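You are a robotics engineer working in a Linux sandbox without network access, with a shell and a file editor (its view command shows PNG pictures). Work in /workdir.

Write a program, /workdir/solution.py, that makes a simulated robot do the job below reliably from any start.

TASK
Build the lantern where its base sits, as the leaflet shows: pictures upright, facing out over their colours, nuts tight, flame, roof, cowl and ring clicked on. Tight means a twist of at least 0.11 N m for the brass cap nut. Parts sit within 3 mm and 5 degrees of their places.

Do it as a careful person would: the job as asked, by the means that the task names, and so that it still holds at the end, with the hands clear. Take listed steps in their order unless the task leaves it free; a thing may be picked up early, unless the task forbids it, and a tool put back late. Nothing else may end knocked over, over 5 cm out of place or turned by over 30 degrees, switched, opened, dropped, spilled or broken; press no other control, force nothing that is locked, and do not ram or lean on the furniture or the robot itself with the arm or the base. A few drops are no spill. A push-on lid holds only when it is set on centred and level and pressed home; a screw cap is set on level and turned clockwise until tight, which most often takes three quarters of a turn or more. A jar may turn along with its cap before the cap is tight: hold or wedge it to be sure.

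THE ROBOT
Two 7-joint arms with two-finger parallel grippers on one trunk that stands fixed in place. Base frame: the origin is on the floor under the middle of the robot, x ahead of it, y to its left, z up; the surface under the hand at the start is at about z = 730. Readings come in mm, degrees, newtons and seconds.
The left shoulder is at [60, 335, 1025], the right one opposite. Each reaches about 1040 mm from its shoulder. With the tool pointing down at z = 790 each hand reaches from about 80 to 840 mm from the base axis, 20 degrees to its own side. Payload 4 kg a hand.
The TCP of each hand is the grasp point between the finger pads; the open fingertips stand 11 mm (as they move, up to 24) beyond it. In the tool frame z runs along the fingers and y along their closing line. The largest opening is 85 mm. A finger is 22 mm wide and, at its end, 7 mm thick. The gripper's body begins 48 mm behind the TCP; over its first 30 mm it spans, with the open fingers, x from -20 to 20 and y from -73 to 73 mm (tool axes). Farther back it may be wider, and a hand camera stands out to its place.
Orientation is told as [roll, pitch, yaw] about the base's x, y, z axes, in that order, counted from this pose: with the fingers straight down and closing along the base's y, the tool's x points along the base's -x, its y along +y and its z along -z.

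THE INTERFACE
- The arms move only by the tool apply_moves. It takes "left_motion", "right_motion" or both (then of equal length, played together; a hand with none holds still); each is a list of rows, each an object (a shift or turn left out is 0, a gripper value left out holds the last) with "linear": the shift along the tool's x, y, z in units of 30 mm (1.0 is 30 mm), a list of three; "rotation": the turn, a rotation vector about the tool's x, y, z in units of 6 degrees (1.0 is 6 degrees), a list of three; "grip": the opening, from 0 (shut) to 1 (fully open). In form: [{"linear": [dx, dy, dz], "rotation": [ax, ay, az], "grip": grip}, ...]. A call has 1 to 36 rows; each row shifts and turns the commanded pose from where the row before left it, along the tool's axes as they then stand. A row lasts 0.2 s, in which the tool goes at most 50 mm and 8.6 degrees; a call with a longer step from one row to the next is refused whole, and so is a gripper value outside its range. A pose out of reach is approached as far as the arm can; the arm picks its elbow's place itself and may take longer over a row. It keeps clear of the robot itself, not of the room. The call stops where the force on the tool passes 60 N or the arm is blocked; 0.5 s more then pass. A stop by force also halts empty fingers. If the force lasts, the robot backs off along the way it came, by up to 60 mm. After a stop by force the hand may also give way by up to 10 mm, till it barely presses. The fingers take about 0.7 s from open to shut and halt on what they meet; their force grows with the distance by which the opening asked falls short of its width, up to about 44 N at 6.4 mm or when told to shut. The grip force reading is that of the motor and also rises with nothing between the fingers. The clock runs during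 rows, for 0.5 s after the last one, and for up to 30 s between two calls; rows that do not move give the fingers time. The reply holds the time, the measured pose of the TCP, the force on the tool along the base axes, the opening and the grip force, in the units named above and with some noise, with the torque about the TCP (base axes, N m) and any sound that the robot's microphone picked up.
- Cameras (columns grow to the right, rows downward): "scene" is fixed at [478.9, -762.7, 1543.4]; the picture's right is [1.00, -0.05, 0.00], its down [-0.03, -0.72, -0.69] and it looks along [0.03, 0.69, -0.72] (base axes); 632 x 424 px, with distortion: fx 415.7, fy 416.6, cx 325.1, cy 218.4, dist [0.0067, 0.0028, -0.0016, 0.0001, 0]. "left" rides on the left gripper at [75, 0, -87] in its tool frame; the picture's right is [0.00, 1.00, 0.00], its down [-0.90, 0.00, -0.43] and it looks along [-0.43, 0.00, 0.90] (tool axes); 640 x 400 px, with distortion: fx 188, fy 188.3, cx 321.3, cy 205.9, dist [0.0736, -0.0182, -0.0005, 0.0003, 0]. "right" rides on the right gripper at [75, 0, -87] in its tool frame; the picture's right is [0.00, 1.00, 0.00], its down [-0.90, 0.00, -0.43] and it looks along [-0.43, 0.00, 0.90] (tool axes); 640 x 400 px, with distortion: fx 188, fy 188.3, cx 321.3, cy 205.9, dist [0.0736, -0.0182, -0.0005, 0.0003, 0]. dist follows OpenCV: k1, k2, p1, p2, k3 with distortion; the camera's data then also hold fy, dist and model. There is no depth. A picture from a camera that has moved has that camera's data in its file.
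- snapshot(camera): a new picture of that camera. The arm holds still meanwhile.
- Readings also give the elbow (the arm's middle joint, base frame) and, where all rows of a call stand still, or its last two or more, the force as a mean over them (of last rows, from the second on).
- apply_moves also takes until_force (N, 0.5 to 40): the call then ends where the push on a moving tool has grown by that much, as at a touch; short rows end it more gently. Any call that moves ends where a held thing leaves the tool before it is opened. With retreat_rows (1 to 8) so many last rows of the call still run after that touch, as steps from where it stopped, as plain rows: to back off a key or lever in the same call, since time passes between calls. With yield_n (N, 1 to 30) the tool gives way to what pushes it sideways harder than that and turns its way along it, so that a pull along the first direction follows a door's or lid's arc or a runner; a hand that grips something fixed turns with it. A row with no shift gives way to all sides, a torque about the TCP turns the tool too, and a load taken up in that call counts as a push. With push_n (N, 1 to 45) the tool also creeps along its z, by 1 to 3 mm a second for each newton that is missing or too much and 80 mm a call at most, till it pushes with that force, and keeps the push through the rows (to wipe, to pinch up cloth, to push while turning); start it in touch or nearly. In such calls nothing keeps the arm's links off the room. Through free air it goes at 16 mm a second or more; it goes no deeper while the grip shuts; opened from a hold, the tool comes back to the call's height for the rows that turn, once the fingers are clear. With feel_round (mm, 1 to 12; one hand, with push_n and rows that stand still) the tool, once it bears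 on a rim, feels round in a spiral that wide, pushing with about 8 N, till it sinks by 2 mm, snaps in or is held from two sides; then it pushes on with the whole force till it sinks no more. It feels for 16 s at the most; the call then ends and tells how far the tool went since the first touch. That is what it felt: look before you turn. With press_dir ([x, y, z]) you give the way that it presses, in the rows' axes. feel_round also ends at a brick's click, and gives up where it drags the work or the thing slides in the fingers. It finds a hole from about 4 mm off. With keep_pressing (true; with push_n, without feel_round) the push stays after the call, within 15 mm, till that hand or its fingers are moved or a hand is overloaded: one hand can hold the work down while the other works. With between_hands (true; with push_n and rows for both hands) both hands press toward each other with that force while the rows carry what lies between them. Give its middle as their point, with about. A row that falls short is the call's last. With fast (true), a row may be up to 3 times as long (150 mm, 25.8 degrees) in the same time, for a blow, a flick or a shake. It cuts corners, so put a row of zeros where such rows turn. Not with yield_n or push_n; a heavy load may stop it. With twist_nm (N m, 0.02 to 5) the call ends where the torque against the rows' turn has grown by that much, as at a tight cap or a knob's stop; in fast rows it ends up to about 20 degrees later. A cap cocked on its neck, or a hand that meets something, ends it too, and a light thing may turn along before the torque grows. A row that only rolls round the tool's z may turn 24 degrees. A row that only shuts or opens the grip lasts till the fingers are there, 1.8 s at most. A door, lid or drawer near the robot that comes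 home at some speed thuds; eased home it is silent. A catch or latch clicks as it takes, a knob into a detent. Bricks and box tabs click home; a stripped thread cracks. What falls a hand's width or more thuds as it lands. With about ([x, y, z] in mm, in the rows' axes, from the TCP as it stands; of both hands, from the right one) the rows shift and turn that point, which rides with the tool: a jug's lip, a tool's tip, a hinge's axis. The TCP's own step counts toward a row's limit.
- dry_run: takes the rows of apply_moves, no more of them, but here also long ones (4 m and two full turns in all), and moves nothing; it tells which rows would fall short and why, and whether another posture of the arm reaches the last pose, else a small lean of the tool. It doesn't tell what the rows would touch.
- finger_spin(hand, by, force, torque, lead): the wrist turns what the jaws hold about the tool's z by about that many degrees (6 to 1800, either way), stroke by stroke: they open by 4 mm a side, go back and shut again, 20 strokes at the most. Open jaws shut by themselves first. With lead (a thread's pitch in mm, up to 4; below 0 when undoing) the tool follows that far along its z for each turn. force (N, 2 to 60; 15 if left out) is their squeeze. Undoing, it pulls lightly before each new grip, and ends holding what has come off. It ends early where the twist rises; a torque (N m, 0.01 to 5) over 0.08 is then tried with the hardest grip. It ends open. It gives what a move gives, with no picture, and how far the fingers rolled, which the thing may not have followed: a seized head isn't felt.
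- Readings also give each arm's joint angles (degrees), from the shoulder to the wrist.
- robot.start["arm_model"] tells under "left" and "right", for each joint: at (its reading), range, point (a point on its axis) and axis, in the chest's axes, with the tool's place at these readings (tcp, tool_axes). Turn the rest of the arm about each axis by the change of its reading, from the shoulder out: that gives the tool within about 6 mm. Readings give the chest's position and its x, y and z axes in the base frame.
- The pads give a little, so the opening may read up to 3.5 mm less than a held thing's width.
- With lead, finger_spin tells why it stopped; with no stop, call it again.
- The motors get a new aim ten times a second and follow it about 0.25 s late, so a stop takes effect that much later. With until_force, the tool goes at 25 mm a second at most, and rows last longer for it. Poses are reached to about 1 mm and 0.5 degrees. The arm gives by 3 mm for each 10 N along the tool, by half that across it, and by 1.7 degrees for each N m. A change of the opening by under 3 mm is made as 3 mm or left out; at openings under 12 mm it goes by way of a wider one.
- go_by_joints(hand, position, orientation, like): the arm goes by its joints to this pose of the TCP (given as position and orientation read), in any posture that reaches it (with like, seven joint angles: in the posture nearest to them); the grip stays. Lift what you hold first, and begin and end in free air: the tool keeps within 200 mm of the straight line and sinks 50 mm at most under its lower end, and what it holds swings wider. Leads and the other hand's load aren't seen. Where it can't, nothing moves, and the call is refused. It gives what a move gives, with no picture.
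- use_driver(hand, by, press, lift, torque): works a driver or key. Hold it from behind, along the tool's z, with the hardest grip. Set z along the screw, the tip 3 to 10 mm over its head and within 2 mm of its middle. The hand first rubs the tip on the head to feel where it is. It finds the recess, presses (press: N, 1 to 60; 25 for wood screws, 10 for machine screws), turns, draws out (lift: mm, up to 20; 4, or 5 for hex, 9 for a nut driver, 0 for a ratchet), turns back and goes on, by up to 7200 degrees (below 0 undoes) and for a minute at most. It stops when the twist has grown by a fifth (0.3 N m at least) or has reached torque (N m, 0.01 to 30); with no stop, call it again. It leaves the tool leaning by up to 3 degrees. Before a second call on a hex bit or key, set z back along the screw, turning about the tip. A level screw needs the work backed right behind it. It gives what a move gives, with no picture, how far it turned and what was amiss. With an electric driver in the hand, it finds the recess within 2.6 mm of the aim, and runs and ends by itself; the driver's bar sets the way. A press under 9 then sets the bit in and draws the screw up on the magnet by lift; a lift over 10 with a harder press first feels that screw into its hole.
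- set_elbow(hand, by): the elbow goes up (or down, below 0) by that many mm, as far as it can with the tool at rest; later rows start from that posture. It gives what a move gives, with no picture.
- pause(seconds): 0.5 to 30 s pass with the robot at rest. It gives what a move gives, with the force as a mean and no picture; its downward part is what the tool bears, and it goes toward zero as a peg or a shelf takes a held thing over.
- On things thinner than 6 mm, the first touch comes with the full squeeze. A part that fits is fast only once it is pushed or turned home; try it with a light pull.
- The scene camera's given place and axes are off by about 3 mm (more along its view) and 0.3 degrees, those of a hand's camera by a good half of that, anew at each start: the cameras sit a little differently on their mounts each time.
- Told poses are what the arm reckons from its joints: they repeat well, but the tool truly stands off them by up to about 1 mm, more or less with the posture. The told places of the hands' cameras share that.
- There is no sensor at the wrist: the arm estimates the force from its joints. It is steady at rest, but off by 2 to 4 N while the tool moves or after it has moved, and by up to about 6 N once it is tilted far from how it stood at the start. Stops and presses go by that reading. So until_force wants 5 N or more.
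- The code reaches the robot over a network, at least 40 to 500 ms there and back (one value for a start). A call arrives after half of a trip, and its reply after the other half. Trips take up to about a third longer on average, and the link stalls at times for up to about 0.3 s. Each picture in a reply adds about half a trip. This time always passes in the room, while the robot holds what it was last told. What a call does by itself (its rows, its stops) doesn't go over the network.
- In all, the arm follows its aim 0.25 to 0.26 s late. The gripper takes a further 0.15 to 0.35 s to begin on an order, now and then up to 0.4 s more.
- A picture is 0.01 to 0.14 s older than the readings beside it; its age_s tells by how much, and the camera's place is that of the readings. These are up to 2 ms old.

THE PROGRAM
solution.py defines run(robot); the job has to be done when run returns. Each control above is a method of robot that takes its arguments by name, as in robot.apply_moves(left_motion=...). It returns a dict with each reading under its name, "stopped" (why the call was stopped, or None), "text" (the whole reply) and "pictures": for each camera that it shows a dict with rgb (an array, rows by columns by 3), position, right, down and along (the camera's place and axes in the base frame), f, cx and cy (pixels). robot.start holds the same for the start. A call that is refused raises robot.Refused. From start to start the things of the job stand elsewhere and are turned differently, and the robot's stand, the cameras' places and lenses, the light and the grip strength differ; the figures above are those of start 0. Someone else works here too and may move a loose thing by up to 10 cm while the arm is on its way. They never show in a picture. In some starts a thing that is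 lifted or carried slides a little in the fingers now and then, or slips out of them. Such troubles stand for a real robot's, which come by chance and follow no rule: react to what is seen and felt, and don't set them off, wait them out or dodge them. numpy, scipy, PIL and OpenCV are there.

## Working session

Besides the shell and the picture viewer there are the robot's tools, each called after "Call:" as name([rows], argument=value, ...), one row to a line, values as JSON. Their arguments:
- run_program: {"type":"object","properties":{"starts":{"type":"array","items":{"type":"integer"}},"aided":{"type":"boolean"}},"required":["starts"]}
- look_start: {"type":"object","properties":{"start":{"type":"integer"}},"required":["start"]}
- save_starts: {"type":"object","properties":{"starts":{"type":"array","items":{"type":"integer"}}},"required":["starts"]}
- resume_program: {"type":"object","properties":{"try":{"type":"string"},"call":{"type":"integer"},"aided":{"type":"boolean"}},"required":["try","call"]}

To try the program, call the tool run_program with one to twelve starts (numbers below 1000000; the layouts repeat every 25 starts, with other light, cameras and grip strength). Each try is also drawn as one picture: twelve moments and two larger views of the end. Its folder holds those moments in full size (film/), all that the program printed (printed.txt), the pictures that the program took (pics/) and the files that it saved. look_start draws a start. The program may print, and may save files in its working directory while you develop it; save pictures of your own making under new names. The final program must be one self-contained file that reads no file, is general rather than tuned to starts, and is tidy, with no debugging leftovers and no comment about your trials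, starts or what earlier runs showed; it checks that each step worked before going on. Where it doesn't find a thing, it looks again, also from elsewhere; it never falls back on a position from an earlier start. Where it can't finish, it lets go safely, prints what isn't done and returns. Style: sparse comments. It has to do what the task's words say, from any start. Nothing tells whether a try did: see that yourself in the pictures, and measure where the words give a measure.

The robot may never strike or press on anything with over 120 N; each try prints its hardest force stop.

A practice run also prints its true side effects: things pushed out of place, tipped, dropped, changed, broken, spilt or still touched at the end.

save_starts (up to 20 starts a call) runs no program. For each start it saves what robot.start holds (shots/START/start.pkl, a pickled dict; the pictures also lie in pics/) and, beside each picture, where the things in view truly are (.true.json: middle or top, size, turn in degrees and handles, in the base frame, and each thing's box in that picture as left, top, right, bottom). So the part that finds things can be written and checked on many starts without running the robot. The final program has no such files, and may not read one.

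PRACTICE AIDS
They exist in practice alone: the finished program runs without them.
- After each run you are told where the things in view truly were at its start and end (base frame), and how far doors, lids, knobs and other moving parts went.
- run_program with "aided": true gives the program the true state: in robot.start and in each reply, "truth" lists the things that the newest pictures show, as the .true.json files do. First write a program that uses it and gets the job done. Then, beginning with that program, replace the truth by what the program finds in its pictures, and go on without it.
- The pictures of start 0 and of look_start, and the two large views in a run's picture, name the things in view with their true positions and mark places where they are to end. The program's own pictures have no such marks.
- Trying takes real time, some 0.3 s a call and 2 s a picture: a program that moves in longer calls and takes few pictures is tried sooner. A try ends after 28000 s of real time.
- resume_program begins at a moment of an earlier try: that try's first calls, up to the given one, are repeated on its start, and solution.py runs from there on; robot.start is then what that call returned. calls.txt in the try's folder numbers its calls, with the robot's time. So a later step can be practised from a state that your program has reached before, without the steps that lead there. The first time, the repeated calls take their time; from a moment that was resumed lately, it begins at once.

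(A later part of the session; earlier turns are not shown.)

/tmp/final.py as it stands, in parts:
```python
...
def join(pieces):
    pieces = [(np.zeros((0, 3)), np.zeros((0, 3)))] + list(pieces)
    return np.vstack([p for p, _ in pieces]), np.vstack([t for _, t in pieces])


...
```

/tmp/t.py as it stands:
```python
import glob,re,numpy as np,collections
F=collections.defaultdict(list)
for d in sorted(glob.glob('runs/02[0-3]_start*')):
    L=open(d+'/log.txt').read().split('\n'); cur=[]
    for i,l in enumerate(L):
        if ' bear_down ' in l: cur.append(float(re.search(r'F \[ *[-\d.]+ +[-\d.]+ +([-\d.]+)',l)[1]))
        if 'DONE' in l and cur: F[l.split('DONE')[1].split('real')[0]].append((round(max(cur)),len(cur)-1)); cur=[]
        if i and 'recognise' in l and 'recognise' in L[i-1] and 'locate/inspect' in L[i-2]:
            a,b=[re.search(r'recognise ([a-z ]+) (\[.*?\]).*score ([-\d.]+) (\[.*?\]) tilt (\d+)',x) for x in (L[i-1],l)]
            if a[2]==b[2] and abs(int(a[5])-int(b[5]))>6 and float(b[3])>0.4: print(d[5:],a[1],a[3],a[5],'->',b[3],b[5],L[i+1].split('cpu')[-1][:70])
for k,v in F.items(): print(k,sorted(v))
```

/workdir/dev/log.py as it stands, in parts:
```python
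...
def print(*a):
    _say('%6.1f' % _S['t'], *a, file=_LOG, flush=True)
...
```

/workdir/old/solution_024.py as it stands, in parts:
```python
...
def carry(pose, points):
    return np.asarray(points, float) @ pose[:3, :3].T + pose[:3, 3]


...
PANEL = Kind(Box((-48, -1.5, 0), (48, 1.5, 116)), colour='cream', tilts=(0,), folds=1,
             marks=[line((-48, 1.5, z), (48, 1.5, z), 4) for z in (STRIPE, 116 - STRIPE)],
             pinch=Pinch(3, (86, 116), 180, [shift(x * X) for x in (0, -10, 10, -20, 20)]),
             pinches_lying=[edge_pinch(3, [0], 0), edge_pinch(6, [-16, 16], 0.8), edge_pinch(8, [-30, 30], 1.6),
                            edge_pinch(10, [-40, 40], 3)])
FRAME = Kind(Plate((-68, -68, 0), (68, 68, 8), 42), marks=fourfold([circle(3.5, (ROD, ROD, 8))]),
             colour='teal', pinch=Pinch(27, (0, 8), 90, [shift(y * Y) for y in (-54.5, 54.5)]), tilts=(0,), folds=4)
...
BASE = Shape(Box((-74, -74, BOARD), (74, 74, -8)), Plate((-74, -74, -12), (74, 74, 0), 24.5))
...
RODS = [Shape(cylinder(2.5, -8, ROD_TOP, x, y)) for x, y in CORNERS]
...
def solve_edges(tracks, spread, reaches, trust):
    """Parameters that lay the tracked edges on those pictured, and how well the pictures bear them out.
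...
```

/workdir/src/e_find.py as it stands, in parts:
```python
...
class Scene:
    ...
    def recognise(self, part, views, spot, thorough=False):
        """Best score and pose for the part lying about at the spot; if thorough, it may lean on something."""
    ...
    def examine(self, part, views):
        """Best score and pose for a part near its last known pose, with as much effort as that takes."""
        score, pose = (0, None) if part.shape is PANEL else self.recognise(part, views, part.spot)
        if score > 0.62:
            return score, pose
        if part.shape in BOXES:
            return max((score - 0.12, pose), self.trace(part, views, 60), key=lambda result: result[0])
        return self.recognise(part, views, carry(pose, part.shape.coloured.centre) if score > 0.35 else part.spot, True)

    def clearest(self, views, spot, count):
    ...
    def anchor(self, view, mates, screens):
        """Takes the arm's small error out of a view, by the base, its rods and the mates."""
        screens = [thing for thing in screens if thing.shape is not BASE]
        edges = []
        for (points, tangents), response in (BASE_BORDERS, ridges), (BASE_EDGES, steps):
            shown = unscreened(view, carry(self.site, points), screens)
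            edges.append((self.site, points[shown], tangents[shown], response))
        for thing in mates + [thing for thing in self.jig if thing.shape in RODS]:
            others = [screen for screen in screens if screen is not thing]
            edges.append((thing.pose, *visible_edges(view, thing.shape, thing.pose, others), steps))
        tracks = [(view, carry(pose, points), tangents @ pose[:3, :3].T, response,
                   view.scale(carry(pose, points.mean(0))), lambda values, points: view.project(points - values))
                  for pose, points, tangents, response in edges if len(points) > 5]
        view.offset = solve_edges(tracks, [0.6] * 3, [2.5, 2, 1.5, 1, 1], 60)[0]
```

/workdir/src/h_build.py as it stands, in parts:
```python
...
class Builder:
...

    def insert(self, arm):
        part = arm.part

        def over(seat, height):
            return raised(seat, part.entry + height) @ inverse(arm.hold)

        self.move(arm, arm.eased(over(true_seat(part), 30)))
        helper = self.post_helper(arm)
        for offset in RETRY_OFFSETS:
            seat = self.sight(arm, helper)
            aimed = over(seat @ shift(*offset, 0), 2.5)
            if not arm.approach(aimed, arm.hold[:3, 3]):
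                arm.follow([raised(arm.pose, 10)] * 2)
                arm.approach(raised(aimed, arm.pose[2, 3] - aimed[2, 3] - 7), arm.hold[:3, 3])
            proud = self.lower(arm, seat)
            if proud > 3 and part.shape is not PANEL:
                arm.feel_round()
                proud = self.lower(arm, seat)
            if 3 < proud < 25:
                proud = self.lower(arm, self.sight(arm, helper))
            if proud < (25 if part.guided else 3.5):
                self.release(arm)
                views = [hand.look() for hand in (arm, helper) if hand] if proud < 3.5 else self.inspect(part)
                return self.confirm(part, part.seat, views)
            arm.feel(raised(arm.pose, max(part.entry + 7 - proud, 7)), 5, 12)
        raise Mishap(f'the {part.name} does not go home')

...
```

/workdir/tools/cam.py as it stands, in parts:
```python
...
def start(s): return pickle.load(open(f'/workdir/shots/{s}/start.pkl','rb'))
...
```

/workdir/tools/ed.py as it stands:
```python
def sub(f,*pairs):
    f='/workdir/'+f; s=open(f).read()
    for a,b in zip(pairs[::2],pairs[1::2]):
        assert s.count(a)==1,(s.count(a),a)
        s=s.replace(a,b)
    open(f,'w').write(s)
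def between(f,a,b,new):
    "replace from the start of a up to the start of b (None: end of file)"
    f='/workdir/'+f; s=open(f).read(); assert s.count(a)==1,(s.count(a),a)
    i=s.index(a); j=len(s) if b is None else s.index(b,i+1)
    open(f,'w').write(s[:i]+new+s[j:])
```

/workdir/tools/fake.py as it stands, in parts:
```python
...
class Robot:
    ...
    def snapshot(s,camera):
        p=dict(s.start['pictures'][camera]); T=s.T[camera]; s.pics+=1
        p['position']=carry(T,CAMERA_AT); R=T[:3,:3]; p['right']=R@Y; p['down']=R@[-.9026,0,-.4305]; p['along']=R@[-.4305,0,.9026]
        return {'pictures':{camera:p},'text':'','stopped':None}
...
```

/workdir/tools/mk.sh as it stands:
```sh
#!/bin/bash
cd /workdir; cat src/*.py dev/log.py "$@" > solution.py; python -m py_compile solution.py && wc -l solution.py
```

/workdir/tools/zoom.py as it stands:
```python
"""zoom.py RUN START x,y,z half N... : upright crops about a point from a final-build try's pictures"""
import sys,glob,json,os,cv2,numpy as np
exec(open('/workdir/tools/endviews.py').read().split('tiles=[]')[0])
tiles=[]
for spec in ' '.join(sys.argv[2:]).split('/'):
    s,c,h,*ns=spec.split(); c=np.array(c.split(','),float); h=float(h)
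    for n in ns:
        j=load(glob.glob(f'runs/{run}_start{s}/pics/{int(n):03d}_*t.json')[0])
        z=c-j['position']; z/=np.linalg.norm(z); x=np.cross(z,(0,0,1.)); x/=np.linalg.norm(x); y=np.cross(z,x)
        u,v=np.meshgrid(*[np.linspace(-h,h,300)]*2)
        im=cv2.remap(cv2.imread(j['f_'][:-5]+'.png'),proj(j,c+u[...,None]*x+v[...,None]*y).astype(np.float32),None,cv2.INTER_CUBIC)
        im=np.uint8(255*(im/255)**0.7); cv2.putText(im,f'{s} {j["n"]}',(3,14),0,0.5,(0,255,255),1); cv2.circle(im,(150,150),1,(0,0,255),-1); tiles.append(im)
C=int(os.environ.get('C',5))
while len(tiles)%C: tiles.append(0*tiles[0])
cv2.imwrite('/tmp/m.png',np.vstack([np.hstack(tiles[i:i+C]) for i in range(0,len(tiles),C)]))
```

```bash
cd /workdir && sed -i "s/02\[0-3\]/02[1-3]/" /tmp/t.py && python /tmp/t.py
```

```text
021_start402 candle cup 0.49 13 -> 0.75 21  7 
021_start404 ring 0.51 107 -> 0.69 114  10 
021_start405 cap nut 0.56 6 -> 0.71 29  7 
021_start412 cowl 0.52 0 -> 0.71 19  10 
021_start422 cap nut 0.55 9 -> 0.67 26  8 
021_start423 cowl 0.52 0 -> 0.74 18  8 
022_start507 flame top 0.49 0 -> 0.72 13  41 TRUE-est [ 0.   0.6 -0.3] tilt 13/13.0 yaw 127.0
023_start605 cap nut 0.55 2 -> 0.73 30  7 
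023_start608 cap nut 0.60 16 -> 0.67 28  8 
023_start612 cowl 0.53 1 -> 0.76 19  10 
023_start614 cap nut 0.59 14 -> 0.63 27  7 
023_start614 ring 0.49 93 -> 0.68 85  9 
023_start618 candle cup 0.43 0 -> 0.71 22  7 
023_start622 cap nut 0.54 8 -> 0.66 26  8 
 flame top  [(12, 3), (12, 3), (15, 4), (15, 4), (15, 5), (16, 4), (16, 4), (16, 4), (16, 4), (17, 4), (18, 4), (19, 5), (19, 5), (20, 5), (20, 5), (21, 5), (21, 6), (22, 5), (25, 7), (26, 7), (26, 7), (27, 7), (28, 7), (29, 7)]
 roof  [(20, 6), (21, 6), (22, 5), (22, 6), (22, 6), (22, 6), (23, 6), (23, 6), (23, 6), (23, 6), (25, 6), (25, 6), (25, 7), (25, 7), (26, 7), (26, 7), (26, 7), (27, 7), (28, 7), (28, 8), (30, 8), (31, 9), (32, 9)]
 cowl  [(10, 3), (14, 4), (14, 4), (14, 5), (15, 4), (15, 4), (16, 4), (16, 4), (16, 5), (16, 5), (18, 5), (18, 5), (19, 5), (19, 5), (19, 6), (20, 6), (20, 6), (20, 6), (20, 6), (22, 6), (22, 6), (22, 6)]
 ring  [(13, 3), (16, 4), (17, 4), (17, 4), (17, 4), (18, 4), (19, 5), (19, 5), (20, 5), (21, 5), (23, 6), (24, 5), (24, 6), (25, 6), (25, 6), (28, 7), (28, 8), (30, 7), (30, 8), (30, 8), (33, 8), (34, 9), (35, 8)]
```

```bash
cd /workdir && cat > solution.py <<'E'
def run(robot):
    print('\n'.join(l for l in robot.start['text'].splitlines() if not l.startswith(('right', 'chest'))))
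    print([t for t in robot.snapshot(camera='left').get('truth') if 'ring' in t['name']])
E
```

```text
(no output)
```

Call:
resume_program(try="024_start704", call=1079, aided=true)

```text
start 704: the program ran to its end; ended at 2017 s after 1 calls; force stops 0; side effects: none; picture: runs/026_start704/film.png
truly, at the start (base frame, mm): candle cup middle [473.0, -157.0, 750.0], turned -41.0 degrees; candle body middle [605.0, -295.0, 759.0], turned 150.0 degrees; battery middle [532.0, -383.0, 743.0], turned 1.0 degrees; grooved post middle [760.0, 360.0, 802.0], turned -90.0 degrees; grooved post middle [760.0, 300.0, 802.0], turned -90.0 degrees; grooved post middle [760.0, 240.0, 802.0], turned -90.0 degrees; grooved post middle [760.0, 180.0, 802.0], turned -90.0 degrees; leaf panel middle [665.0, 330.0, 797.0], turned -90.0 degrees; sun panel middle [560.0, 215.0, 797.0], turned -90.0 degrees; wave panel middle [560.0, 330.0, 797.0], turned -90.0 degrees; flower panel middle [665.0, 215.0, 797.0], turned -90.0 degrees; top frame middle [715.0, -260.0, 755.0], turned -90.0 degrees; flame top middle [459.0, 50.0, 758.0], turned -117.0 degrees; brass cap nut middle [439.0, 250.0, 740.0], turned 82.0 degrees; brass cap nut middle [695.0, 150.0, 749.0], turned -33.0 degrees; brass cap nut middle [448.0, -7.0, 740.0], turned -150.0 degrees
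truly, at the end (base frame, mm): candle cup middle [695.0, 14.0, 762.0], turned -51.0 degrees; candle body middle [695.0, 14.0, 775.0], turned 178.0 degrees; grooved post middle [644.0, 75.0, 814.0], turned -94.0 degrees; grooved post middle [635.0, -36.0, 814.0], turned 175.0 degrees; grooved post middle [745.0, -45.0, 814.0], turned -95.0 degrees; leaf panel middle [726.0, 318.0, 797.0], turned -95.0 degrees; sun panel middle [610.0, 212.0, 797.0], turned -95.0 degrees; wave panel middle [623.0, 330.0, 797.0], turned -95.0 degrees; flower panel middle [717.0, 204.0, 797.0], turned -95.0 degrees; top frame middle [694.0, 16.0, 881.0], turned -94.0 degrees; flame top middle [695.0, 14.0, 819.0], turned -134.0 degrees; brass cap nut middle [439.0, 250.0, 740.0], turned 82.0 degrees; brass cap nut middle [739.0, 137.0, 749.0], turned -37.0 degrees; brass cap nut middle [448.0, -7.0, 740.0], turned -150.0 degrees; brass cap nut middle [652.0, 138.0, 749.0], turned -1.0 degrees; lantern roof middle [762.0, -141.0, 773.0], turned 175.0 degrees
time: 2016.0
left_position: [387.5, -181.6, 1050.8]
left_orientation: [-56.9, 6.7, 12.6]
left_contact_force: [0.3, -0.3, 0.8]
left_mean force: [0.33, -0.29, 0.78]
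left_moment: [0.29, 0.05, 0.03]
left_finger_gap: 0.0
left_grasp_force: 24.2
left_joint angles: [-93.3, -69.0, -71.3, 108.3, -122.3, 111.5, 174.0]
left_elbow: [73.0, -65.0, 1170.2]
left joints allow a turn about the tool's z of: [0.0, -360.0]
[]
```

```bash
cd /workdir && cp old/solution_024.py solution.py; ls runs | tail -2; ls runs/026_start704/pics | tail -3
```

```text
025_start721
026_start704
1144_left.json
1144_left.png
```

```bash
cd /workdir && cmp solution.py old/solution_024.py && diff -r src old/src_024 -x __pycache__ && cat > /tmp/e.py <<'E'
import sys; sys.path.insert(0,'/workdir/tools')
from ed import sub
sub('src/e_find.py',
'''by the base, its rods and the mates."""
        screens = [thing for thing in screens if thing.shape is not BASE]
''','''by the base, its rods, the frame once it is on and the mates."""
        screens = [thing for thing in screens if thing.shape is not BASE]
        frame = [part for part in self.parts if part.shape is FRAME and part.done and part not in mates]
''',
'''"""Takes the arm's small error out of a view,''','''"""Takes the arm's error out of a view,''',
'''        for thing in mates + [thing for thing in self.jig if thing.shape in RODS]:
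''','''        for thing in mates + frame + [thing for thing in self.jig if thing.shape in RODS]:
''',
'''solve_edges(tracks, [0.6] * 3, [2.5, 2, 1.5, 1, 1], 60)''','''solve_edges(tracks, [1.0] * 3, [4, 4, 3, 2, 1.5, 1, 1], 60)''',
'''        return self.recognise(part, views, carry(pose, part.shape.coloured.centre) if score > 0.35 else part.spot, True)
''','''        spot = carry(pose, part.shape.coloured.centre) if score > 0.35 else part.spot
        leaning = self.recognise(part, views, spot, True)
        return leaning if leaning[0] > score + 0.03 else (score, pose)
''')
sub('src/h_build.py',
'''    def insert(self, arm):
        part = arm.part
''','''    def insert(self, arm):
        part, snug = arm.part, min(0.4 * arm.part.entry, 3)
''',
'''if proud > 3 and part.shape is not PANEL''','''if proud > snug and part.shape is not PANEL''',
'''if 3 < proud < 25''','''if snug < proud < 25''',
'''(25 if part.guided else 3.5)''','''(25 if part.guided else snug + 0.5)''')
E
python /tmp/e.py; awk 'length>120 {print FILENAME":"FNR": "length}' src/*.py; tools/mk.sh && OMP_NUM_THREADS=1 python tools/smoke.py 8 | grep -v strain; C=4 python tools/zoom.py 024 704 510,120,745 50 1138 1141 1160 1163 / 710 530,70,745 60 1166 1169 1189 1193
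```

```text
2278 solution.py
20
sim 1578 calls 599 pics 169
```

View /tmp/m.png

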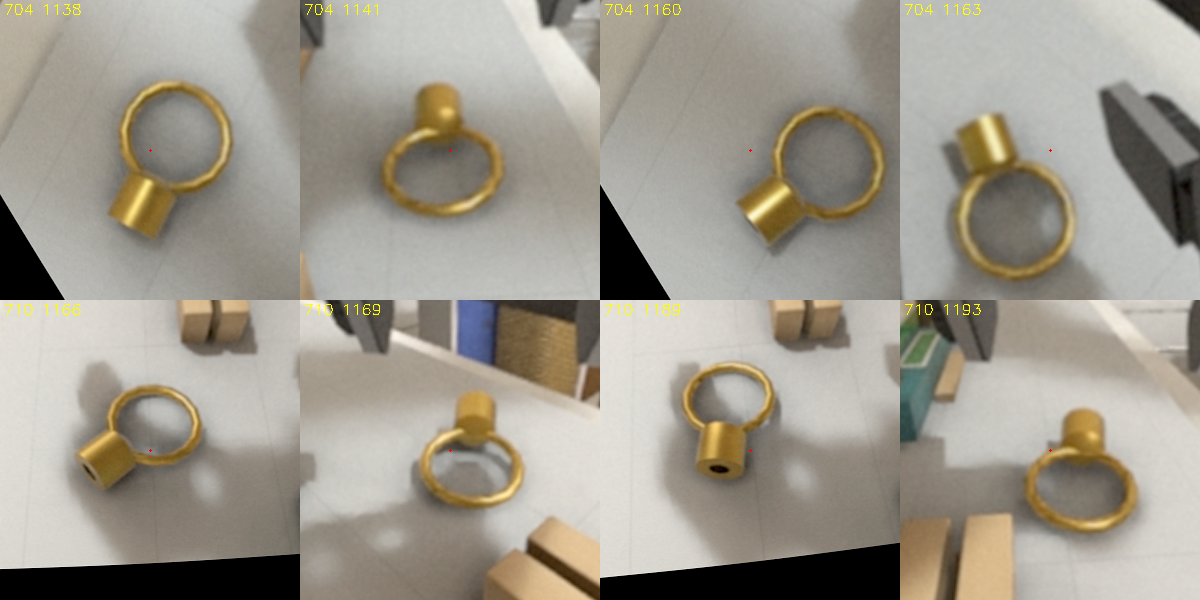

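Call:
run_program(starts=[800,801,804,805,808,809,810,814,818,820,821,822])

```text
start 800: the program ran to its end; ended at 3144 s after 1724 calls; force stops 0; side effects: none; picture: runs/027_start800/film.png
truly, at the start (base frame, mm): candle cup middle [473.0, -390.0, 750.0], turned 27.0 degrees; candle body middle [605.0, -315.0, 759.0], turned 180.0 degrees; battery middle [612.0, -425.0, 743.0], turned 1.0 degrees; grooved post middle [760.0, 310.0, 802.0], turned -90.0 degrees; grooved post middle [760.0, 250.0, 802.0], turned -90.0 degrees; grooved post middle [760.0, 190.0, 802.0], turned -90.0 degrees; grooved post middle [760.0, 130.0, 802.0], turned -90.0 degrees; leaf panel middle [665.0, 280.0, 797.0], turned -90.0 degrees; sun panel middle [560.0, 165.0, 797.0], turned -90.0 degrees; wave panel middle [560.0, 280.0, 797.0], turned -90.0 degrees; flower panel middle [665.0, 165.0, 797.0], turned -90.0 degrees; top frame middle [715.0, -310.0, 755.0], turned -90.0 degrees; flame top middle [500.0, -310.0, 758.0], turned 18.0 degrees; brass cap nut middle [821.0, 60.0, 740.0], turned -74.0 degrees; brass cap nut middle [515.0, 256.0, 749.0], turned -169.0 degrees; brass cap nut middle [473.0, 157.0, 749.0], turned 22.0 degrees
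truly, at the end (base frame, mm): candle cup middle [661.0, -24.0, 762.0], turned 71.0 degrees; candle body middle [661.0, -23.0, 775.0], turned -148.0 degrees; grooved post middle [605.0, 30.0, 814.0], turned -90.0 degrees; grooved post middle [606.0, -80.0, 814.0], turned -180.0 degrees; grooved post middle [715.0, 30.0, 814.0], turned -90.0 degrees; grooved post middle [716.0, -79.0, 814.0], turned -90.0 degrees; leaf panel middle [605.0, -25.0, 817.0], turned -90.0 degrees; sun panel middle [660.0, -79.0, 817.0], turned 0.0 degrees; wave panel middle [715.0, -24.0, 817.0], turned 90.0 degrees; flower panel middle [621.0, 175.0, 760.0], turned -89.0 degrees; top frame middle [660.0, -24.0, 881.0], turned -90.0 degrees; flame top middle [661.0, -23.0, 819.0], turned -137.0 degrees; brass cap nut middle [605.0, 30.0, 898.0], turned -78.0 degrees; brass cap nut middle [715.0, 31.0, 895.0], turned 5.0 degrees; brass cap nut middle [716.0, -79.0, 895.0], turned 91.0 degrees; brass cap nut middle [606.0, -80.0, 895.0], turned 71.0 degrees
GAVE UP flower panel
GUARD

start 801: the program ran to its end; ended at 2813 s after 1164 calls; force stops 0; side effects: none; picture: runs/027_start801/film.png
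truly, at the start (base frame, mm): candle cup middle [582.0, -347.0, 750.0], turned -84.0 degrees; candle body middle [732.0, -551.0, 750.0], turned 51.0 degrees; battery middle [536.0, -528.0, 743.0], turned 3.0 degrees; grooved post middle [760.0, 210.0, 802.0], turned -90.0 degrees; grooved post middle [760.0, 150.0, 802.0], turned -90.0 degrees; grooved post middle [760.0, 90.0, 802.0], turned -90.0 degrees; grooved post middle [760.0, 30.0, 802.0], turned -90.0 degrees; leaf panel middle [665.0, 180.0, 797.0], turned -90.0 degrees; sun panel middle [560.0, 65.0, 797.0], turned -90.0 degrees; wave panel middle [560.0, 180.0, 797.0], turned -90.0 degrees; flower panel middle [665.0, 65.0, 797.0], turned -90.0 degrees; top frame middle [715.0, -410.0, 755.0], turned -90.0 degrees; flame top middle [487.0, -393.0, 758.0], turned -98.0 degrees; brass cap nut middle [529.0, 153.0, 749.0], turned 117.0 degrees; brass cap nut middle [762.0, -159.0, 749.0], turned 170.0 degrees; brass cap nut middle [479.0, -150.0, 749.0], turned -6.0 degrees
truly, at the end (base frame, mm): grooved post middle [606.0, -70.0, 814.0], turned -180.0 degrees; grooved post middle [605.0, -180.0, 814.0], turned -90.0 degrees; grooved post middle [715.0, -180.0, 814.0], turned -90.0 degrees; leaf panel middle [606.0, -124.0, 817.0], turned -90.0 degrees; sun panel middle [661.0, -180.0, 817.0], turned 0.0 degrees; top frame middle [661.0, -124.0, 881.0], turned -90.0 degrees; brass cap nut middle [606.0, -70.0, 895.0], turned -67.0 degrees; brass cap nut middle [715.0, -180.0, 895.0], turned -95.0 degrees; brass cap nut middle [605.0, -180.0, 895.0], turned 88.0 degrees; brass cap nut middle [716.0, -70.0, 895.0], turned 58.0 degrees; lantern roof middle [661.0, -124.0, 913.0], turned -170.0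 degrees; chimney cowl middle [661.0, -124.0, 953.0], turned -166.0 degrees; carrying ring middle [661.0, -124.0, 986.0], turned -90.0 degrees

start 804: the program ran to its end; ended at 2648 s after 1103 calls; force stops 0; side effects: none; picture: runs/027_start804/film.png
truly, at the start (base frame, mm): candle cup middle [473.0, -157.0, 750.0], turned -41.0 degrees; candle body middle [605.0, -295.0, 759.0], turned 150.0 degrees; battery middle [532.0, -384.0, 743.0], turned 1.0 degrees; grooved post middle [760.0, 360.0, 802.0], turned -90.0 degrees; grooved post middle [760.0, 300.0, 802.0], turned -90.0 degrees; grooved post middle [760.0, 240.0, 802.0], turned -90.0 degrees; grooved post middle [760.0, 180.0, 802.0], turned -90.0 degrees; leaf panel middle [665.0, 330.0, 797.0], turned -90.0 degrees; sun panel middle [560.0, 215.0, 797.0], turned -90.0 degrees; wave panel middle [560.0, 330.0, 797.0], turned -90.0 degrees; flower panel middle [665.0, 215.0, 797.0], turned -90.0 degrees; top frame middle [715.0, -260.0, 755.0], turned -90.0 degrees; flame top middle [459.0, 50.0, 758.0], turned -117.0 degrees; brass cap nut middle [439.0, 250.0, 740.0], turned 82.0 degrees; brass cap nut middle [695.0, 150.0, 749.0], turned -33.0 degrees; brass cap nut middle [448.0, -7.0, 740.0], turned -151.0 degrees
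truly, at the end (base frame, mm): grooved post middle [606.0, 79.0, 814.0], turned -90.0 degrees; grooved post middle [605.0, -31.0, 814.0], turned 179.0 degrees; grooved post middle [716.0, 79.0, 814.0], turned -91.0 degrees; flower panel middle [661.0, 79.0, 817.0], turned 179.0 degrees; top frame middle [661.0, 24.0, 881.0], turned -89.0 degrees; brass cap nut middle [606.0, 79.0, 895.0], turned 139.0 degrees; brass cap nut middle [716.0, 79.0, 895.0], turned 84.0 degrees; brass cap nut middle [606.0, -31.0, 895.0], turned -115.0 degrees; brass cap nut middle [716.0, -31.0, 895.0], turned 116.0 degrees; lantern roof middle [661.0, 24.0, 913.0], turned -169.0 degrees; chimney cowl middle [661.0, 24.0, 953.0], turned -177.0 degrees; carrying ring middle [661.0, 24.0, 986.0], turned -90.0 degrees; box of coloured card middle [495.0, -780.0, 769.0], turned 180.0 degrees; stapler arm middle [248.0, -800.0, 798.0], turned to -0.0 degrees (shut 0.0, open 9.0); stapler middle [250.0, -800.0, 773.0], turned -172.0 degrees
truly, parts that move: stapler arm turns from 0 (shut) to 9 (open) degrees: -0 at the start, -0 to -0 on the way, -0 at the end

start 805: the program ran to its end; ended at 2616 s after 1016 calls; force stops 0; side effects: none; picture: runs/027_start805/film.png
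truly, at the start (base frame, mm): candle cup middle [627.0, -89.0, 750.0], turned -179.0 degrees; candle body middle [606.0, -411.0, 750.0], turned -41.0 degrees; battery middle [583.0, -332.0, 764.0], turned 110.0 degrees; grooved post middle [760.0, 360.0, 802.0], turned -90.0 degrees; grooved post middle [760.0, 300.0, 802.0], turned -90.0 degrees; grooved post middle [760.0, 240.0, 802.0], turned -90.0 degrees; grooved post middle [760.0, 180.0, 802.0], turned -90.0 degrees; leaf panel middle [665.0, 330.0, 797.0], turned -90.0 degrees; sun panel middle [560.0, 215.0, 797.0], turned -90.0 degrees; wave panel middle [560.0, 330.0, 797.0], turned -90.0 degrees; flower panel middle [665.0, 215.0, 797.0], turned -90.0 degrees; top frame middle [715.0, -260.0, 755.0], turned -90.0 degrees; flame top middle [475.0, -324.0, 758.0], turned -50.0 degrees; brass cap nut middle [468.0, 180.0, 749.0], turned -35.0 degrees; brass cap nut middle [516.0, 149.0, 749.0], turned 77.0 degrees; brass cap nut middle [483.0, 330.0, 749.0], turned 25.0 degrees
truly, at the end (base frame, mm): grooved post middle [605.0, 80.0, 814.0], turned -91.0 degrees; grooved post middle [604.0, -30.0, 814.0], turned 180.0 degrees; grooved post middle [715.0, 78.0, 814.0], turned -91.0 degrees; leaf panel middle [604.0, 25.0, 817.0], turned -91.0 degrees; flower panel middle [660.0, 79.0, 817.0], turned 180.0 degrees; top frame middle [661.0, 24.0, 881.0], turned -91.0 degrees; brass cap nut middle [604.0, -31.0, 895.0], turned 78.0 degrees; brass cap nut middle [714.0, -32.0, 895.0], turned 141.0 degrees; brass cap nut middle [715.0, 78.0, 895.0], turned -9.0 degrees; brass cap nut middle [605.0, 79.0, 895.0], turned 95.0 degrees; lantern roof middle [661.0, 24.0, 913.0], turned -168.0 degrees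; chimney cowl middle [661.0, 24.0, 953.0], turned 33.0 degrees; carrying ring middle [661.0, 24.0, 986.0], turned 90.0 degrees; box of coloured card middle [495.0, -780.0, 769.0], turned 180.0 degrees; stapler arm middle [248.0, -800.0, 798.0], turned to -0.0 degrees (shut 0.0, open 9.0); stapler middle [250.0, -800.0, 773.0], turned -172.0 degrees
truly, parts that move: stapler arm turns from 0 (shut) to 9 (open) degrees: -0 at the start, -0 to -0 on the way, -0 at the end

start 808: the program ran to its end; ended at 2585 s after 992 calls; force stops 0; side effects: none; picture: runs/027_start808/film.png
truly, at the start (base frame, mm): candle cup middle [606.0, -280.0, 750.0], turned -90.0 degrees; candle body middle [630.0, -478.0, 749.0], turned -173.0 degrees; battery middle [686.0, -564.0, 755.0], turned 125.0 degrees; grooved post middle [760.0, 260.0, 802.0], turned -90.0 degrees; grooved post middle [760.0, 200.0, 802.0], turned -90.0 degrees; grooved post middle [760.0, 140.0, 802.0], turned -90.0 degrees; grooved post middle [760.0, 80.0, 802.0], turned -90.0 degrees; leaf panel middle [665.0, 230.0, 797.0], turned -90.0 degrees; sun panel middle [560.0, 115.0, 797.0], turned -90.0 degrees; wave panel middle [560.0, 230.0, 797.0], turned -90.0 degrees; flower panel middle [665.0, 115.0, 797.0], turned -90.0 degrees; top frame middle [715.0, -360.0, 755.0], turned -90.0 degrees; flame top middle [576.0, -340.0, 758.0], turned 56.0 degrees; brass cap nut middle [448.0, -118.0, 743.0], turned -69.0 degrees; brass cap nut middle [480.0, -15.0, 749.0], turned -85.0 degrees; brass cap nut middle [491.0, 114.0, 749.0], turned 114.0 degrees
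truly, at the end (base frame, mm): grooved post middle [605.0, -21.0, 814.0], turned -90.0 degrees; grooved post middle [606.0, -131.0, 814.0], turned -180.0 degrees; grooved post middle [715.0, -21.0, 814.0], turned -91.0 degrees; leaf panel middle [606.0, -76.0, 817.0], turned -89.0 degrees; sun panel middle [661.0, -131.0, 817.0], turned 1.0 degrees; flower panel middle [661.0, -21.0, 817.0], turned -180.0 degrees; top frame middle [661.0, -75.0, 881.0], turned -90.0 degrees; brass cap nut middle [605.0, -21.0, 895.0], turned -57.0 degrees; brass cap nut middle [716.0, -130.0, 895.0], turned 10.0 degrees; brass cap nut middle [715.0, -20.0, 895.0], turned 164.0 degrees; brass cap nut middle [606.0, -131.0, 895.0], turned -1.0 degrees; lantern roof middle [661.0, -75.0, 913.0], turned -167.0 degrees; chimney cowl middle [661.0, -75.0, 953.0], turned -160.0 degrees; carrying ring middle [661.0, -75.0, 986.0], turned 90.0 degrees; box of coloured card middle [495.0, -880.0, 769.0], turned 180.0 degrees

start 809: the program ran to its end; ended at 3904 s after 1992 calls; force stops 0; side effects: lantern nut1 on the floor; picture: runs/027_start809/film.png
truly, at the start (base frame, mm): candle cup middle [786.0, 44.0, 750.0], turned 140.0 degrees; candle body middle [599.0, -407.0, 750.0], turned -49.0 degrees; battery middle [663.0, -386.0, 755.0], turned 168.0 degrees; grooved post middle [760.0, 360.0, 802.0], turned -90.0 degrees; grooved post middle [760.0, 300.0, 802.0], turned -90.0 degrees; grooved post middle [760.0, 240.0, 802.0], turned -90.0 degrees; grooved post middle [760.0, 180.0, 802.0], turned -90.0 degrees; leaf panel middle [665.0, 330.0, 797.0], turned -90.0 degrees; sun panel middle [560.0, 215.0, 797.0], turned -90.0 degrees; wave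 panel middle [560.0, 330.0, 797.0], turned -90.0 degrees; flower panel middle [665.0, 215.0, 797.0], turned -90.0 degrees; top frame middle [715.0, -260.0, 755.0], turned -90.0 degrees; flame top middle [471.0, 28.0, 758.0], turned 61.0 degrees; brass cap nut middle [518.0, 377.0, 749.0], turned 91.0 degrees; brass cap nut middle [439.0, 231.0, 740.0], turned -72.0 degrees; brass cap nut middle [660.0, -75.0, 749.0], turned 99.0 degrees
truly, at the end (base frame, mm): grooved post middle [604.0, 79.0, 814.0], turned -90.0 degrees; grooved post middle [605.0, -31.0, 814.0], turned -179.0 degrees; grooved post middle [715.0, 80.0, 814.0], turned -90.0 degrees; grooved post middle [715.0, -30.0, 814.0], turned -90.0 degrees; leaf panel middle [605.0, 24.0, 817.0], turned -89.0 degrees; sun panel middle [660.0, -30.0, 817.0], turned 1.0 degrees; wave panel middle [715.0, 25.0, 817.0], turned 90.0 degrees; flower panel middle [660.0, 80.0, 817.0], turned -180.0 degrees; top frame middle [660.0, 24.0, 881.0], turned -90.0 degrees; flame top middle [661.0, 24.0, 819.0], turned -122.0 degrees; brass cap nut middle [714.0, 80.0, 895.0], turned -176.0 degrees; brass cap nut middle [715.0, -30.0, 895.0], turned -64.0 degrees; lantern roof middle [740.0, -125.0, 773.0], turned 180.0 degrees; carrying ring middle [542.0, -106.0, 746.0], turned -113.0 degrees; lantern base middle [660.0, 25.0, 817.0], turned -90.0 degrees; grey project board middle [630.0, 25.0, 752.0], turned -90.0 degrees
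GAVE UP cap nut
GUARD

start 810: the program ran to its end; ended at 2794 s after 1148 calls; force stops 0; side effects: none; picture: runs/027_start810/film.png
truly, at the start (base frame, mm): candle cup middle [529.0, -228.0, 750.0], turned 3.0 degrees; candle body middle [606.0, -356.0, 759.0], turned -155.0 degrees; battery middle [585.0, -487.0, 755.0], turned 155.0 degrees; grooved post middle [760.0, 310.0, 802.0], turned -90.0 degrees; grooved post middle [760.0, 250.0, 802.0], turned -90.0 degrees; grooved post middle [760.0, 190.0, 802.0], turned -90.0 degrees; grooved post middle [760.0, 130.0, 802.0], turned -90.0 degrees; leaf panel middle [665.0, 280.0, 797.0], turned -90.0 degrees; sun panel middle [560.0, 165.0, 797.0], turned -90.0 degrees; wave panel middle [560.0, 280.0, 797.0], turned -90.0 degrees; flower panel middle [665.0, 165.0, 797.0], turned -90.0 degrees; top frame middle [715.0, -310.0, 755.0], turned -90.0 degrees; flame top middle [469.0, -263.0, 758.0], turned -11.0 degrees; brass cap nut middle [500.0, -25.0, 749.0], turned 86.0 degrees; brass cap nut middle [837.0, 118.0, 740.0], turned 178.0 degrees; brass cap nut middle [445.0, 132.0, 740.0], turned 161.0 degrees
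truly, at the end (base frame, mm): grooved post middle [605.0, 31.0, 814.0], turned -90.0 degrees; grooved post middle [605.0, -79.0, 814.0], turned 178.0 degrees; grooved post middle [716.0, 30.0, 814.0], turned -90.0 degrees; leaf panel middle [605.0, -23.0, 817.0], turned -89.0 degrees; sun panel middle [661.0, -79.0, 817.0], turned 0.0 degrees; flower panel middle [661.0, 30.0, 817.0], turned 179.0 degrees; top frame middle [660.0, -23.0, 881.0], turned -90.0 degrees; brass cap nut middle [605.0, -79.0, 895.0], turned 176.0 degrees; brass cap nut middle [715.0, -79.0, 895.0], turned -172.0 degrees; brass cap nut middle [716.0, 31.0, 895.0], turned 11.0 degrees; brass cap nut middle [606.0, 31.0, 895.0], turned -85.0 degrees; lantern roof middle [660.0, -23.0, 913.0], turned -172.0 degrees; chimney cowl middle [660.0, -23.0, 953.0], turned -11.0 degrees; carrying ring middle [660.0, -23.0, 986.0], turned 90.0 degrees; box of coloured card middle [495.0, -830.0, 769.0], turned 180.0 degrees; stapler arm middle [248.0, -850.0, 798.0], turned to -0.0 degrees (shut 0.0, open 9.0)
truly, parts that move: stapler arm turns from 0 (shut) to 9 (open) degrees: -0 at the start, -0 to -0 on the way, -0 at the end

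start 814: the program ran to its end; ended at 2671 s after 1040 calls; force stops 0; side effects: none; picture: runs/027_start814/film.png
truly, at the start (base frame, mm): candle cup middle [504.0, 80.0, 750.0], turned -152.0 degrees; candle body middle [591.0, -452.0, 750.0], turned 39.0 degrees; battery middle [686.0, -437.0, 755.0], turned 154.0 degrees; grooved post middle [760.0, 310.0, 802.0], turned -90.0 degrees; grooved post middle [760.0, 250.0, 802.0], turned -90.0 degrees; grooved post middle [760.0, 190.0, 802.0], turned -90.0 degrees; grooved post middle [760.0, 130.0, 802.0], turned -90.0 degrees; leaf panel middle [665.0, 280.0, 797.0], turned -90.0 degrees; sun panel middle [560.0, 165.0, 797.0], turned -90.0 degrees; wave panel middle [560.0, 280.0, 797.0], turned -90.0 degrees; flower panel middle [665.0, 165.0, 797.0], turned -90.0 degrees; top frame middle [715.0, -310.0, 755.0], turned -90.0 degrees; flame top middle [485.0, -286.0, 758.0], turned 83.0 degrees; brass cap nut middle [717.0, 123.0, 749.0], turned -66.0 degrees; brass cap nut middle [511.0, 235.0, 749.0], turned 70.0 degrees; brass cap nut middle [465.0, 147.0, 749.0], turned 37.0 degrees
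truly, at the end (base frame, mm): grooved post middle [605.0, 30.0, 814.0], turned -89.0 degrees; grooved post middle [605.0, -80.0, 814.0], turned -180.0 degrees; grooved post middle [715.0, 31.0, 814.0], turned -90.0 degrees; grooved post middle [715.0, -80.0, 814.0], turned -90.0 degrees; leaf panel middle [605.0, -24.0, 817.0], turned -90.0 degrees; sun panel middle [659.0, -80.0, 817.0], turned 0.0 degrees; flower panel middle [660.0, 31.0, 817.0], turned -180.0 degrees; top frame middle [659.0, -24.0, 881.0], turned -90.0 degrees; brass cap nut middle [606.0, -80.0, 895.0], turned 28.0 degrees; brass cap nut middle [715.0, 31.0, 895.0], turned -153.0 degrees; brass cap nut middle [716.0, -79.0, 895.0], turned 105.0 degrees; brass cap nut middle [605.0, 30.0, 895.0], turned -152.0 degrees; lantern roof middle [659.0, -24.0, 913.0], turned -168.0 degrees; chimney cowl middle [659.0, -24.0, 953.0], turned 4.0 degrees; carrying ring middle [659.0, -24.0, 986.0], turned 90.0 degrees; box of coloured card middle [495.0, -830.0, 769.0], turned -180.0 degrees

start 818: the program ran to its end; ended at 2593 s after 1013 calls; force stops 0; side effects: none; picture: runs/027_start818/film.png
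truly, at the start (base frame, mm): candle cup middle [455.0, -245.0, 749.0], turned 81.0 degrees; candle body middle [558.0, -338.0, 759.0], turned -113.0 degrees; battery middle [648.0, -493.0, 755.0], turned 53.0 degrees; grooved post middle [760.0, 310.0, 802.0], turned -90.0 degrees; grooved post middle [760.0, 250.0, 802.0], turned -90.0 degrees; grooved post middle [760.0, 190.0, 802.0], turned -90.0 degrees; grooved post middle [760.0, 130.0, 802.0], turned -90.0 degrees; leaf panel middle [665.0, 280.0, 797.0], turned -90.0 degrees; sun panel middle [560.0, 165.0, 797.0], turned -90.0 degrees; wave panel middle [560.0, 280.0, 797.0], turned -90.0 degrees; flower panel middle [665.0, 165.0, 797.0], turned -90.0 degrees; top frame middle [715.0, -310.0, 755.0], turned -90.0 degrees; flame top middle [540.0, -201.0, 758.0], turned 2.0 degrees; brass cap nut middle [448.0, 83.0, 740.0], turned -81.0 degrees; brass cap nut middle [475.0, 253.0, 749.0], turned 25.0 degrees; brass cap nut middle [481.0, -156.0, 749.0], turned 39.0 degrees
truly, at the end (base frame, mm): grooved post middle [606.0, 30.0, 814.0], turned -89.0 degrees; grooved post middle [606.0, -80.0, 814.0], turned 180.0 degrees; grooved post middle [715.0, 29.0, 814.0], turned -91.0 degrees; grooved post middle [716.0, -80.0, 814.0], turned -90.0 degrees; leaf panel middle [606.0, -24.0, 817.0], turned -90.0 degrees; sun panel middle [661.0, -80.0, 817.0], turned 0.0 degrees; flower panel middle [661.0, 29.0, 817.0], turned 180.0 degrees; top frame middle [661.0, -25.0, 881.0], turned -90.0 degrees; brass cap nut middle [606.0, 30.0, 895.0], turned 135.0 degrees; brass cap nut middle [605.0, -80.0, 895.0], turned -160.0 degrees; brass cap nut middle [716.0, 30.0, 895.0], turned 58.0 degrees; brass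 cap nut middle [715.0, -80.0, 895.0], turned -28.0 degrees; lantern roof middle [661.0, -25.0, 913.0], turned -168.0 degrees; chimney cowl middle [661.0, -25.0, 953.0], turned 154.0 degrees; carrying ring middle [661.0, -25.0, 986.0], turned 90.0 degrees; box of coloured card middle [495.0, -830.0, 769.0], turned 180.0 degrees

start 820: the program ran to its end; ended at 2729 s after 1047 calls; force stops 0; side effects: none; picture: runs/027_start820/film.png
truly, at the start (base frame, mm): candle cup middle [569.0, -237.0, 750.0], turned -8.0 degrees; candle body middle [629.0, -451.0, 750.0], turned -65.0 degrees; battery middle [529.0, -327.0, 764.0], turned -55.0 degrees; grooved post middle [760.0, 310.0, 802.0], turned -90.0 degrees; grooved post middle [760.0, 250.0, 802.0], turned -90.0 degrees; grooved post middle [760.0, 190.0, 802.0], turned -90.0 degrees; grooved post middle [760.0, 130.0, 802.0], turned -90.0 degrees; leaf panel middle [665.0, 280.0, 797.0], turned -90.0 degrees; sun panel middle [560.0, 165.0, 797.0], turned -90.0 degrees; wave panel middle [560.0, 280.0, 797.0], turned -90.0 degrees; flower panel middle [665.0, 165.0, 797.0], turned -90.0 degrees; top frame middle [715.0, -310.0, 755.0], turned -90.0 degrees; flame top middle [477.0, -217.0, 758.0], turned -18.0 degrees; brass cap nut middle [477.0, 156.0, 749.0], turned -96.0 degrees; brass cap nut middle [461.0, 96.0, 749.0], turned 93.0 degrees; brass cap nut middle [489.0, -86.0, 749.0], turned -119.0 degrees
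truly, at the end (base frame, mm): grooved post middle [604.0, 29.0, 814.0], turned -90.0 degrees; grooved post middle [605.0, -81.0, 814.0], turned -179.0 degrees; grooved post middle [715.0, 30.0, 814.0], turned -88.0 degrees; leaf panel middle [604.0, -26.0, 817.0], turned -90.0 degrees; sun panel middle [660.0, -81.0, 817.0], turned 0.0 degrees; flower panel middle [660.0, 29.0, 817.0], turned -179.0 degrees; top frame middle [661.0, -25.0, 881.0], turned -89.0 degrees; brass cap nut middle [715.0, 30.0, 895.0], turned 82.0 degrees; brass cap nut middle [605.0, 29.0, 895.0], turned -178.0 degrees; brass cap nut middle [606.0, -81.0, 895.0], turned -26.0 degrees; brass cap nut middle [716.0, -80.0, 895.0], turned -64.0 degrees; lantern roof middle [661.0, -25.0, 913.0], turned -169.0 degrees; chimney cowl middle [661.0, -25.0, 953.0], turned 101.0 degrees; carrying ring middle [661.0, -25.0, 986.0], turned -90.0 degrees; box of coloured card middle [495.0, -830.0, 769.0], turned 180.0 degrees; stapler arm middle [248.0, -850.0, 798.0], turned to -0.0 degrees (shut 0.0, open 9.0)
truly, parts that move: stapler arm turns from 0 (shut) to 9 (open) degrees: -0 at the start, -0 to -0 on the way, -0 at the end

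start 821: the program ran to its end; ended at 2565 s after 1038 calls; force stops 0; side effects: none; picture: runs/027_start821/film.png
truly, at the start (base frame, mm): candle cup middle [605.0, -240.0, 750.0], turned 180.0 degrees; candle body middle [522.0, -304.0, 759.0], turned -160.0 degrees; battery middle [515.0, -440.0, 755.0], turned -165.0 degrees; grooved post middle [760.0, 310.0, 802.0], turned -90.0 degrees; grooved post middle [760.0, 250.0, 802.0], turned -90.0 degrees; grooved post middle [760.0, 190.0, 802.0], turned -90.0 degrees; grooved post middle [760.0, 130.0, 802.0], turned -90.0 degrees; leaf panel middle [665.0, 280.0, 797.0], turned -90.0 degrees; sun panel middle [560.0, 165.0, 797.0], turned -90.0 degrees; wave panel middle [560.0, 280.0, 797.0], turned -90.0 degrees; flower panel middle [665.0, 165.0, 797.0], turned -90.0 degrees; top frame middle [715.0, -310.0, 755.0], turned -90.0 degrees; flame top middle [511.0, -109.0, 758.0], turned 30.0 degrees; brass cap nut middle [797.0, 11.0, 749.0], turned -133.0 degrees; brass cap nut middle [495.0, 16.0, 749.0], turned -35.0 degrees; brass cap nut middle [507.0, 75.0, 749.0], turned -95.0 degrees
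truly, at the end (base frame, mm): grooved post middle [605.0, -80.0, 814.0], turned 179.0 degrees; grooved post middle [715.0, 30.0, 814.0], turned -89.0 degrees; sun panel middle [661.0, -79.0, 817.0], turned 0.0 degrees; top frame middle [661.0, -24.0, 881.0], turned -90.0 degrees; brass cap nut middle [605.0, -79.0, 895.0], turned -5.0 degrees; brass cap nut middle [715.0, -79.0, 895.0], turned -102.0 degrees; lantern roof middle [661.0, -24.0, 913.0], turned -167.0 degrees; chimney cowl middle [661.0, -24.0, 953.0], turned 146.0 degrees; carrying ring middle [661.0, -24.0, 986.0], turned 90.0 degrees; box of coloured card middle [495.0, -830.0, 769.0], turned 180.0 degrees; stapler arm middle [248.0, -850.0, 798.0], turned to -0.0 degrees (shut 0.0, open 9.0)
truly, parts that move: stapler arm turns from 0 (shut) to 9 (open) degrees: -0 at the start, -0 to -0 on the way, -0 at the end

start 822: the program ran to its end; ended at 2809 s after 1130 calls; force stops 0; side effects: none; picture: runs/027_start822/film.png
truly, at the start (base frame, mm): candle cup middle [604.0, -104.0, 750.0], turned 75.0 degrees; candle body middle [582.0, -235.0, 759.0], turned 164.0 degrees; battery middle [565.0, -339.0, 755.0], turned 89.0 degrees; grooved post middle [760.0, 410.0, 802.0], turned -90.0 degrees; grooved post middle [760.0, 350.0, 802.0], turned -90.0 degrees; grooved post middle [760.0, 290.0, 802.0], turned -90.0 degrees; grooved post middle [760.0, 230.0, 802.0], turned -90.0 degrees; leaf panel middle [665.0, 380.0, 797.0], turned -90.0 degrees; sun panel middle [560.0, 265.0, 797.0], turned -90.0 degrees; wave panel middle [560.0, 380.0, 797.0], turned -90.0 degrees; flower panel middle [665.0, 265.0, 797.0], turned -90.0 degrees; top frame middle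 [715.0, -210.0, 755.0], turned -90.0 degrees; flame top middle [510.0, -143.0, 758.0], turned -71.0 degrees; brass cap nut middle [503.0, -28.0, 749.0], turned 27.0 degrees; brass cap nut middle [447.0, -61.0, 743.0], turned 39.0 degrees; brass cap nut middle [780.0, 66.0, 749.0], turned -110.0 degrees
truly, at the end (base frame, mm): grooved post middle [605.0, 130.0, 814.0], turned -91.0 degrees; grooved post middle [605.0, 20.0, 814.0], turned -91.0 degrees; grooved post middle [716.0, 129.0, 814.0], turned -89.0 degrees; grooved post middle [715.0, 19.0, 814.0], turned -90.0 degrees; leaf panel middle [605.0, 75.0, 817.0], turned -90.0 degrees; sun panel middle [661.0, 19.0, 817.0], turned -1.0 degrees; flower panel middle [660.0, 130.0, 817.0], turned 179.0 degrees; top frame middle [661.0, 75.0, 881.0], turned -91.0 degrees; brass cap nut middle [715.0, 19.0, 895.0], turned 176.0 degrees; brass cap nut middle [606.0, 130.0, 895.0], turned 48.0 degrees; brass cap nut middle [716.0, 129.0, 895.0], turned 35.0 degrees; brass cap nut middle [605.0, 20.0, 895.0], turned -49.0 degrees; lantern roof middle [661.0, 75.0, 913.0], turned -169.0 degrees; chimney cowl middle [661.0, 75.0, 953.0], turned -174.0 degrees; carrying ring middle [661.0, 75.0, 986.0], turned -90.0 degrees; box of coloured card middle [495.0, -730.0, 769.0], turned 180.0 degrees
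```

```bash
cd /workdir; cp -r src old/src_027; for d in runs/027_*; do grep -E "Trouble|GAVE|Traceback" $d/log.txt | cut -c1-90 | sed "s/^/${d##*start} /"; done; cat tools/ev.sh tools/w.sh; echo; echo "nut: $(cat runs/027_*/log.txt | grep "LOWERED cap nut" | sed -E 's/.*proud ([-0-9.]+).*/\1/' | sort -n | tr '\n' ' ')"
```

```text
800  976.2 Trouble: the flower panel does not go home.
800 1118.0 Trouble: the flower panel does not go home.
800 1262.1 Trouble: the flower panel does not go home.
800 1407.4 Trouble: the flower panel does not go home.
800 1551.8 Trouble: the flower panel does not go home.
800 1695.9 Trouble: the flower panel does not go home.
800 1695.9 GAVE UP flower panel the flower panel could not be fitted
800 2989.6 Trouble: the cap nut slipped out.
801  544.0 Trouble: the robot refused a move: it found no way there; nothing moved.
801  849.8 Trouble: the post slipped out.
801 2662.6 Trouble: the ring slipped out.
809 1968.0 Trouble: the cap nut slipped out.
809 2452.4 Trouble: the cap nut cannot be made out.
809 2950.8 Trouble: the cap nut cannot be made out.
809 3448.4 Trouble: the cap nut cannot be made out.
809 3692.2 Trouble: the robot refused a move: it found no way there; nothing moved.
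809 3893.3 Trouble: the right arm was held up.
809 3893.3 GAVE UP cap nut the cap nut could not be fitted
810  847.6 Trouble: the flower panel is not seen in its seat.
#!/bin/bash
# ev.sh RUN START [T0 T1]: events
awk -v a=${3:-0} -v b=${4:-99999} '$1+0>=a && $1+0<=b' /workdir/runs/0$1_start$2/log.txt | grep -E "${P:-PICKED|Trouble|GAVE|DONE|CLICK|LOWERED|Traceback|Stopped|Not done}" | sed -E 's/ +/ /g; s/\[ /[/g; s/ \]/]/g; s/ yaw [-0-9.]+$//; s/TRUE-est/T/; s/real [0-9]+//' | cut -c1-${C:-110}
#!/bin/bash
# w.sh RUN START T0 T1 [cols]: log window without joint angles
awk -v a=$3 -v b=$4 '$1+0>=a && $1+0<=b' /workdir/runs/0$1_start$2/log.txt | sed -E 's/ q \[[^]]*\]//; s/  +/ /g; s/\[ /[/g; s/ \]/]/g; s/stopped: the force on the tool changed/FORCE/; s/\{.until_force.: ([0-9]+)\}/uf\1/' | if [ -z "$M" ]; then sed -E 's/ M \[[^]]*\]//'; else cat; fi | grep -v " look " | cut -c1-${5:-190}

nut: -0.7 -0.6 -0.5 -0.5 -0.5 -0.4 -0.3 -0.2 -0.2 -0.2 -0.2 -0.2 -0.2 -0.2 -0.2 -0.1 -0.0 -0.0 -0.0 0.0 0.0 0.1 0.1 0.1 0.1 0.2 0.2 0.2 0.2 0.2 0.3 0.3 0.3 0.3 0.3 0.3 0.4 0.5 0.5 0.6 0.6 0.6 0.7 0.7 0.8 0.8 1.0 5.1 5.2 
```

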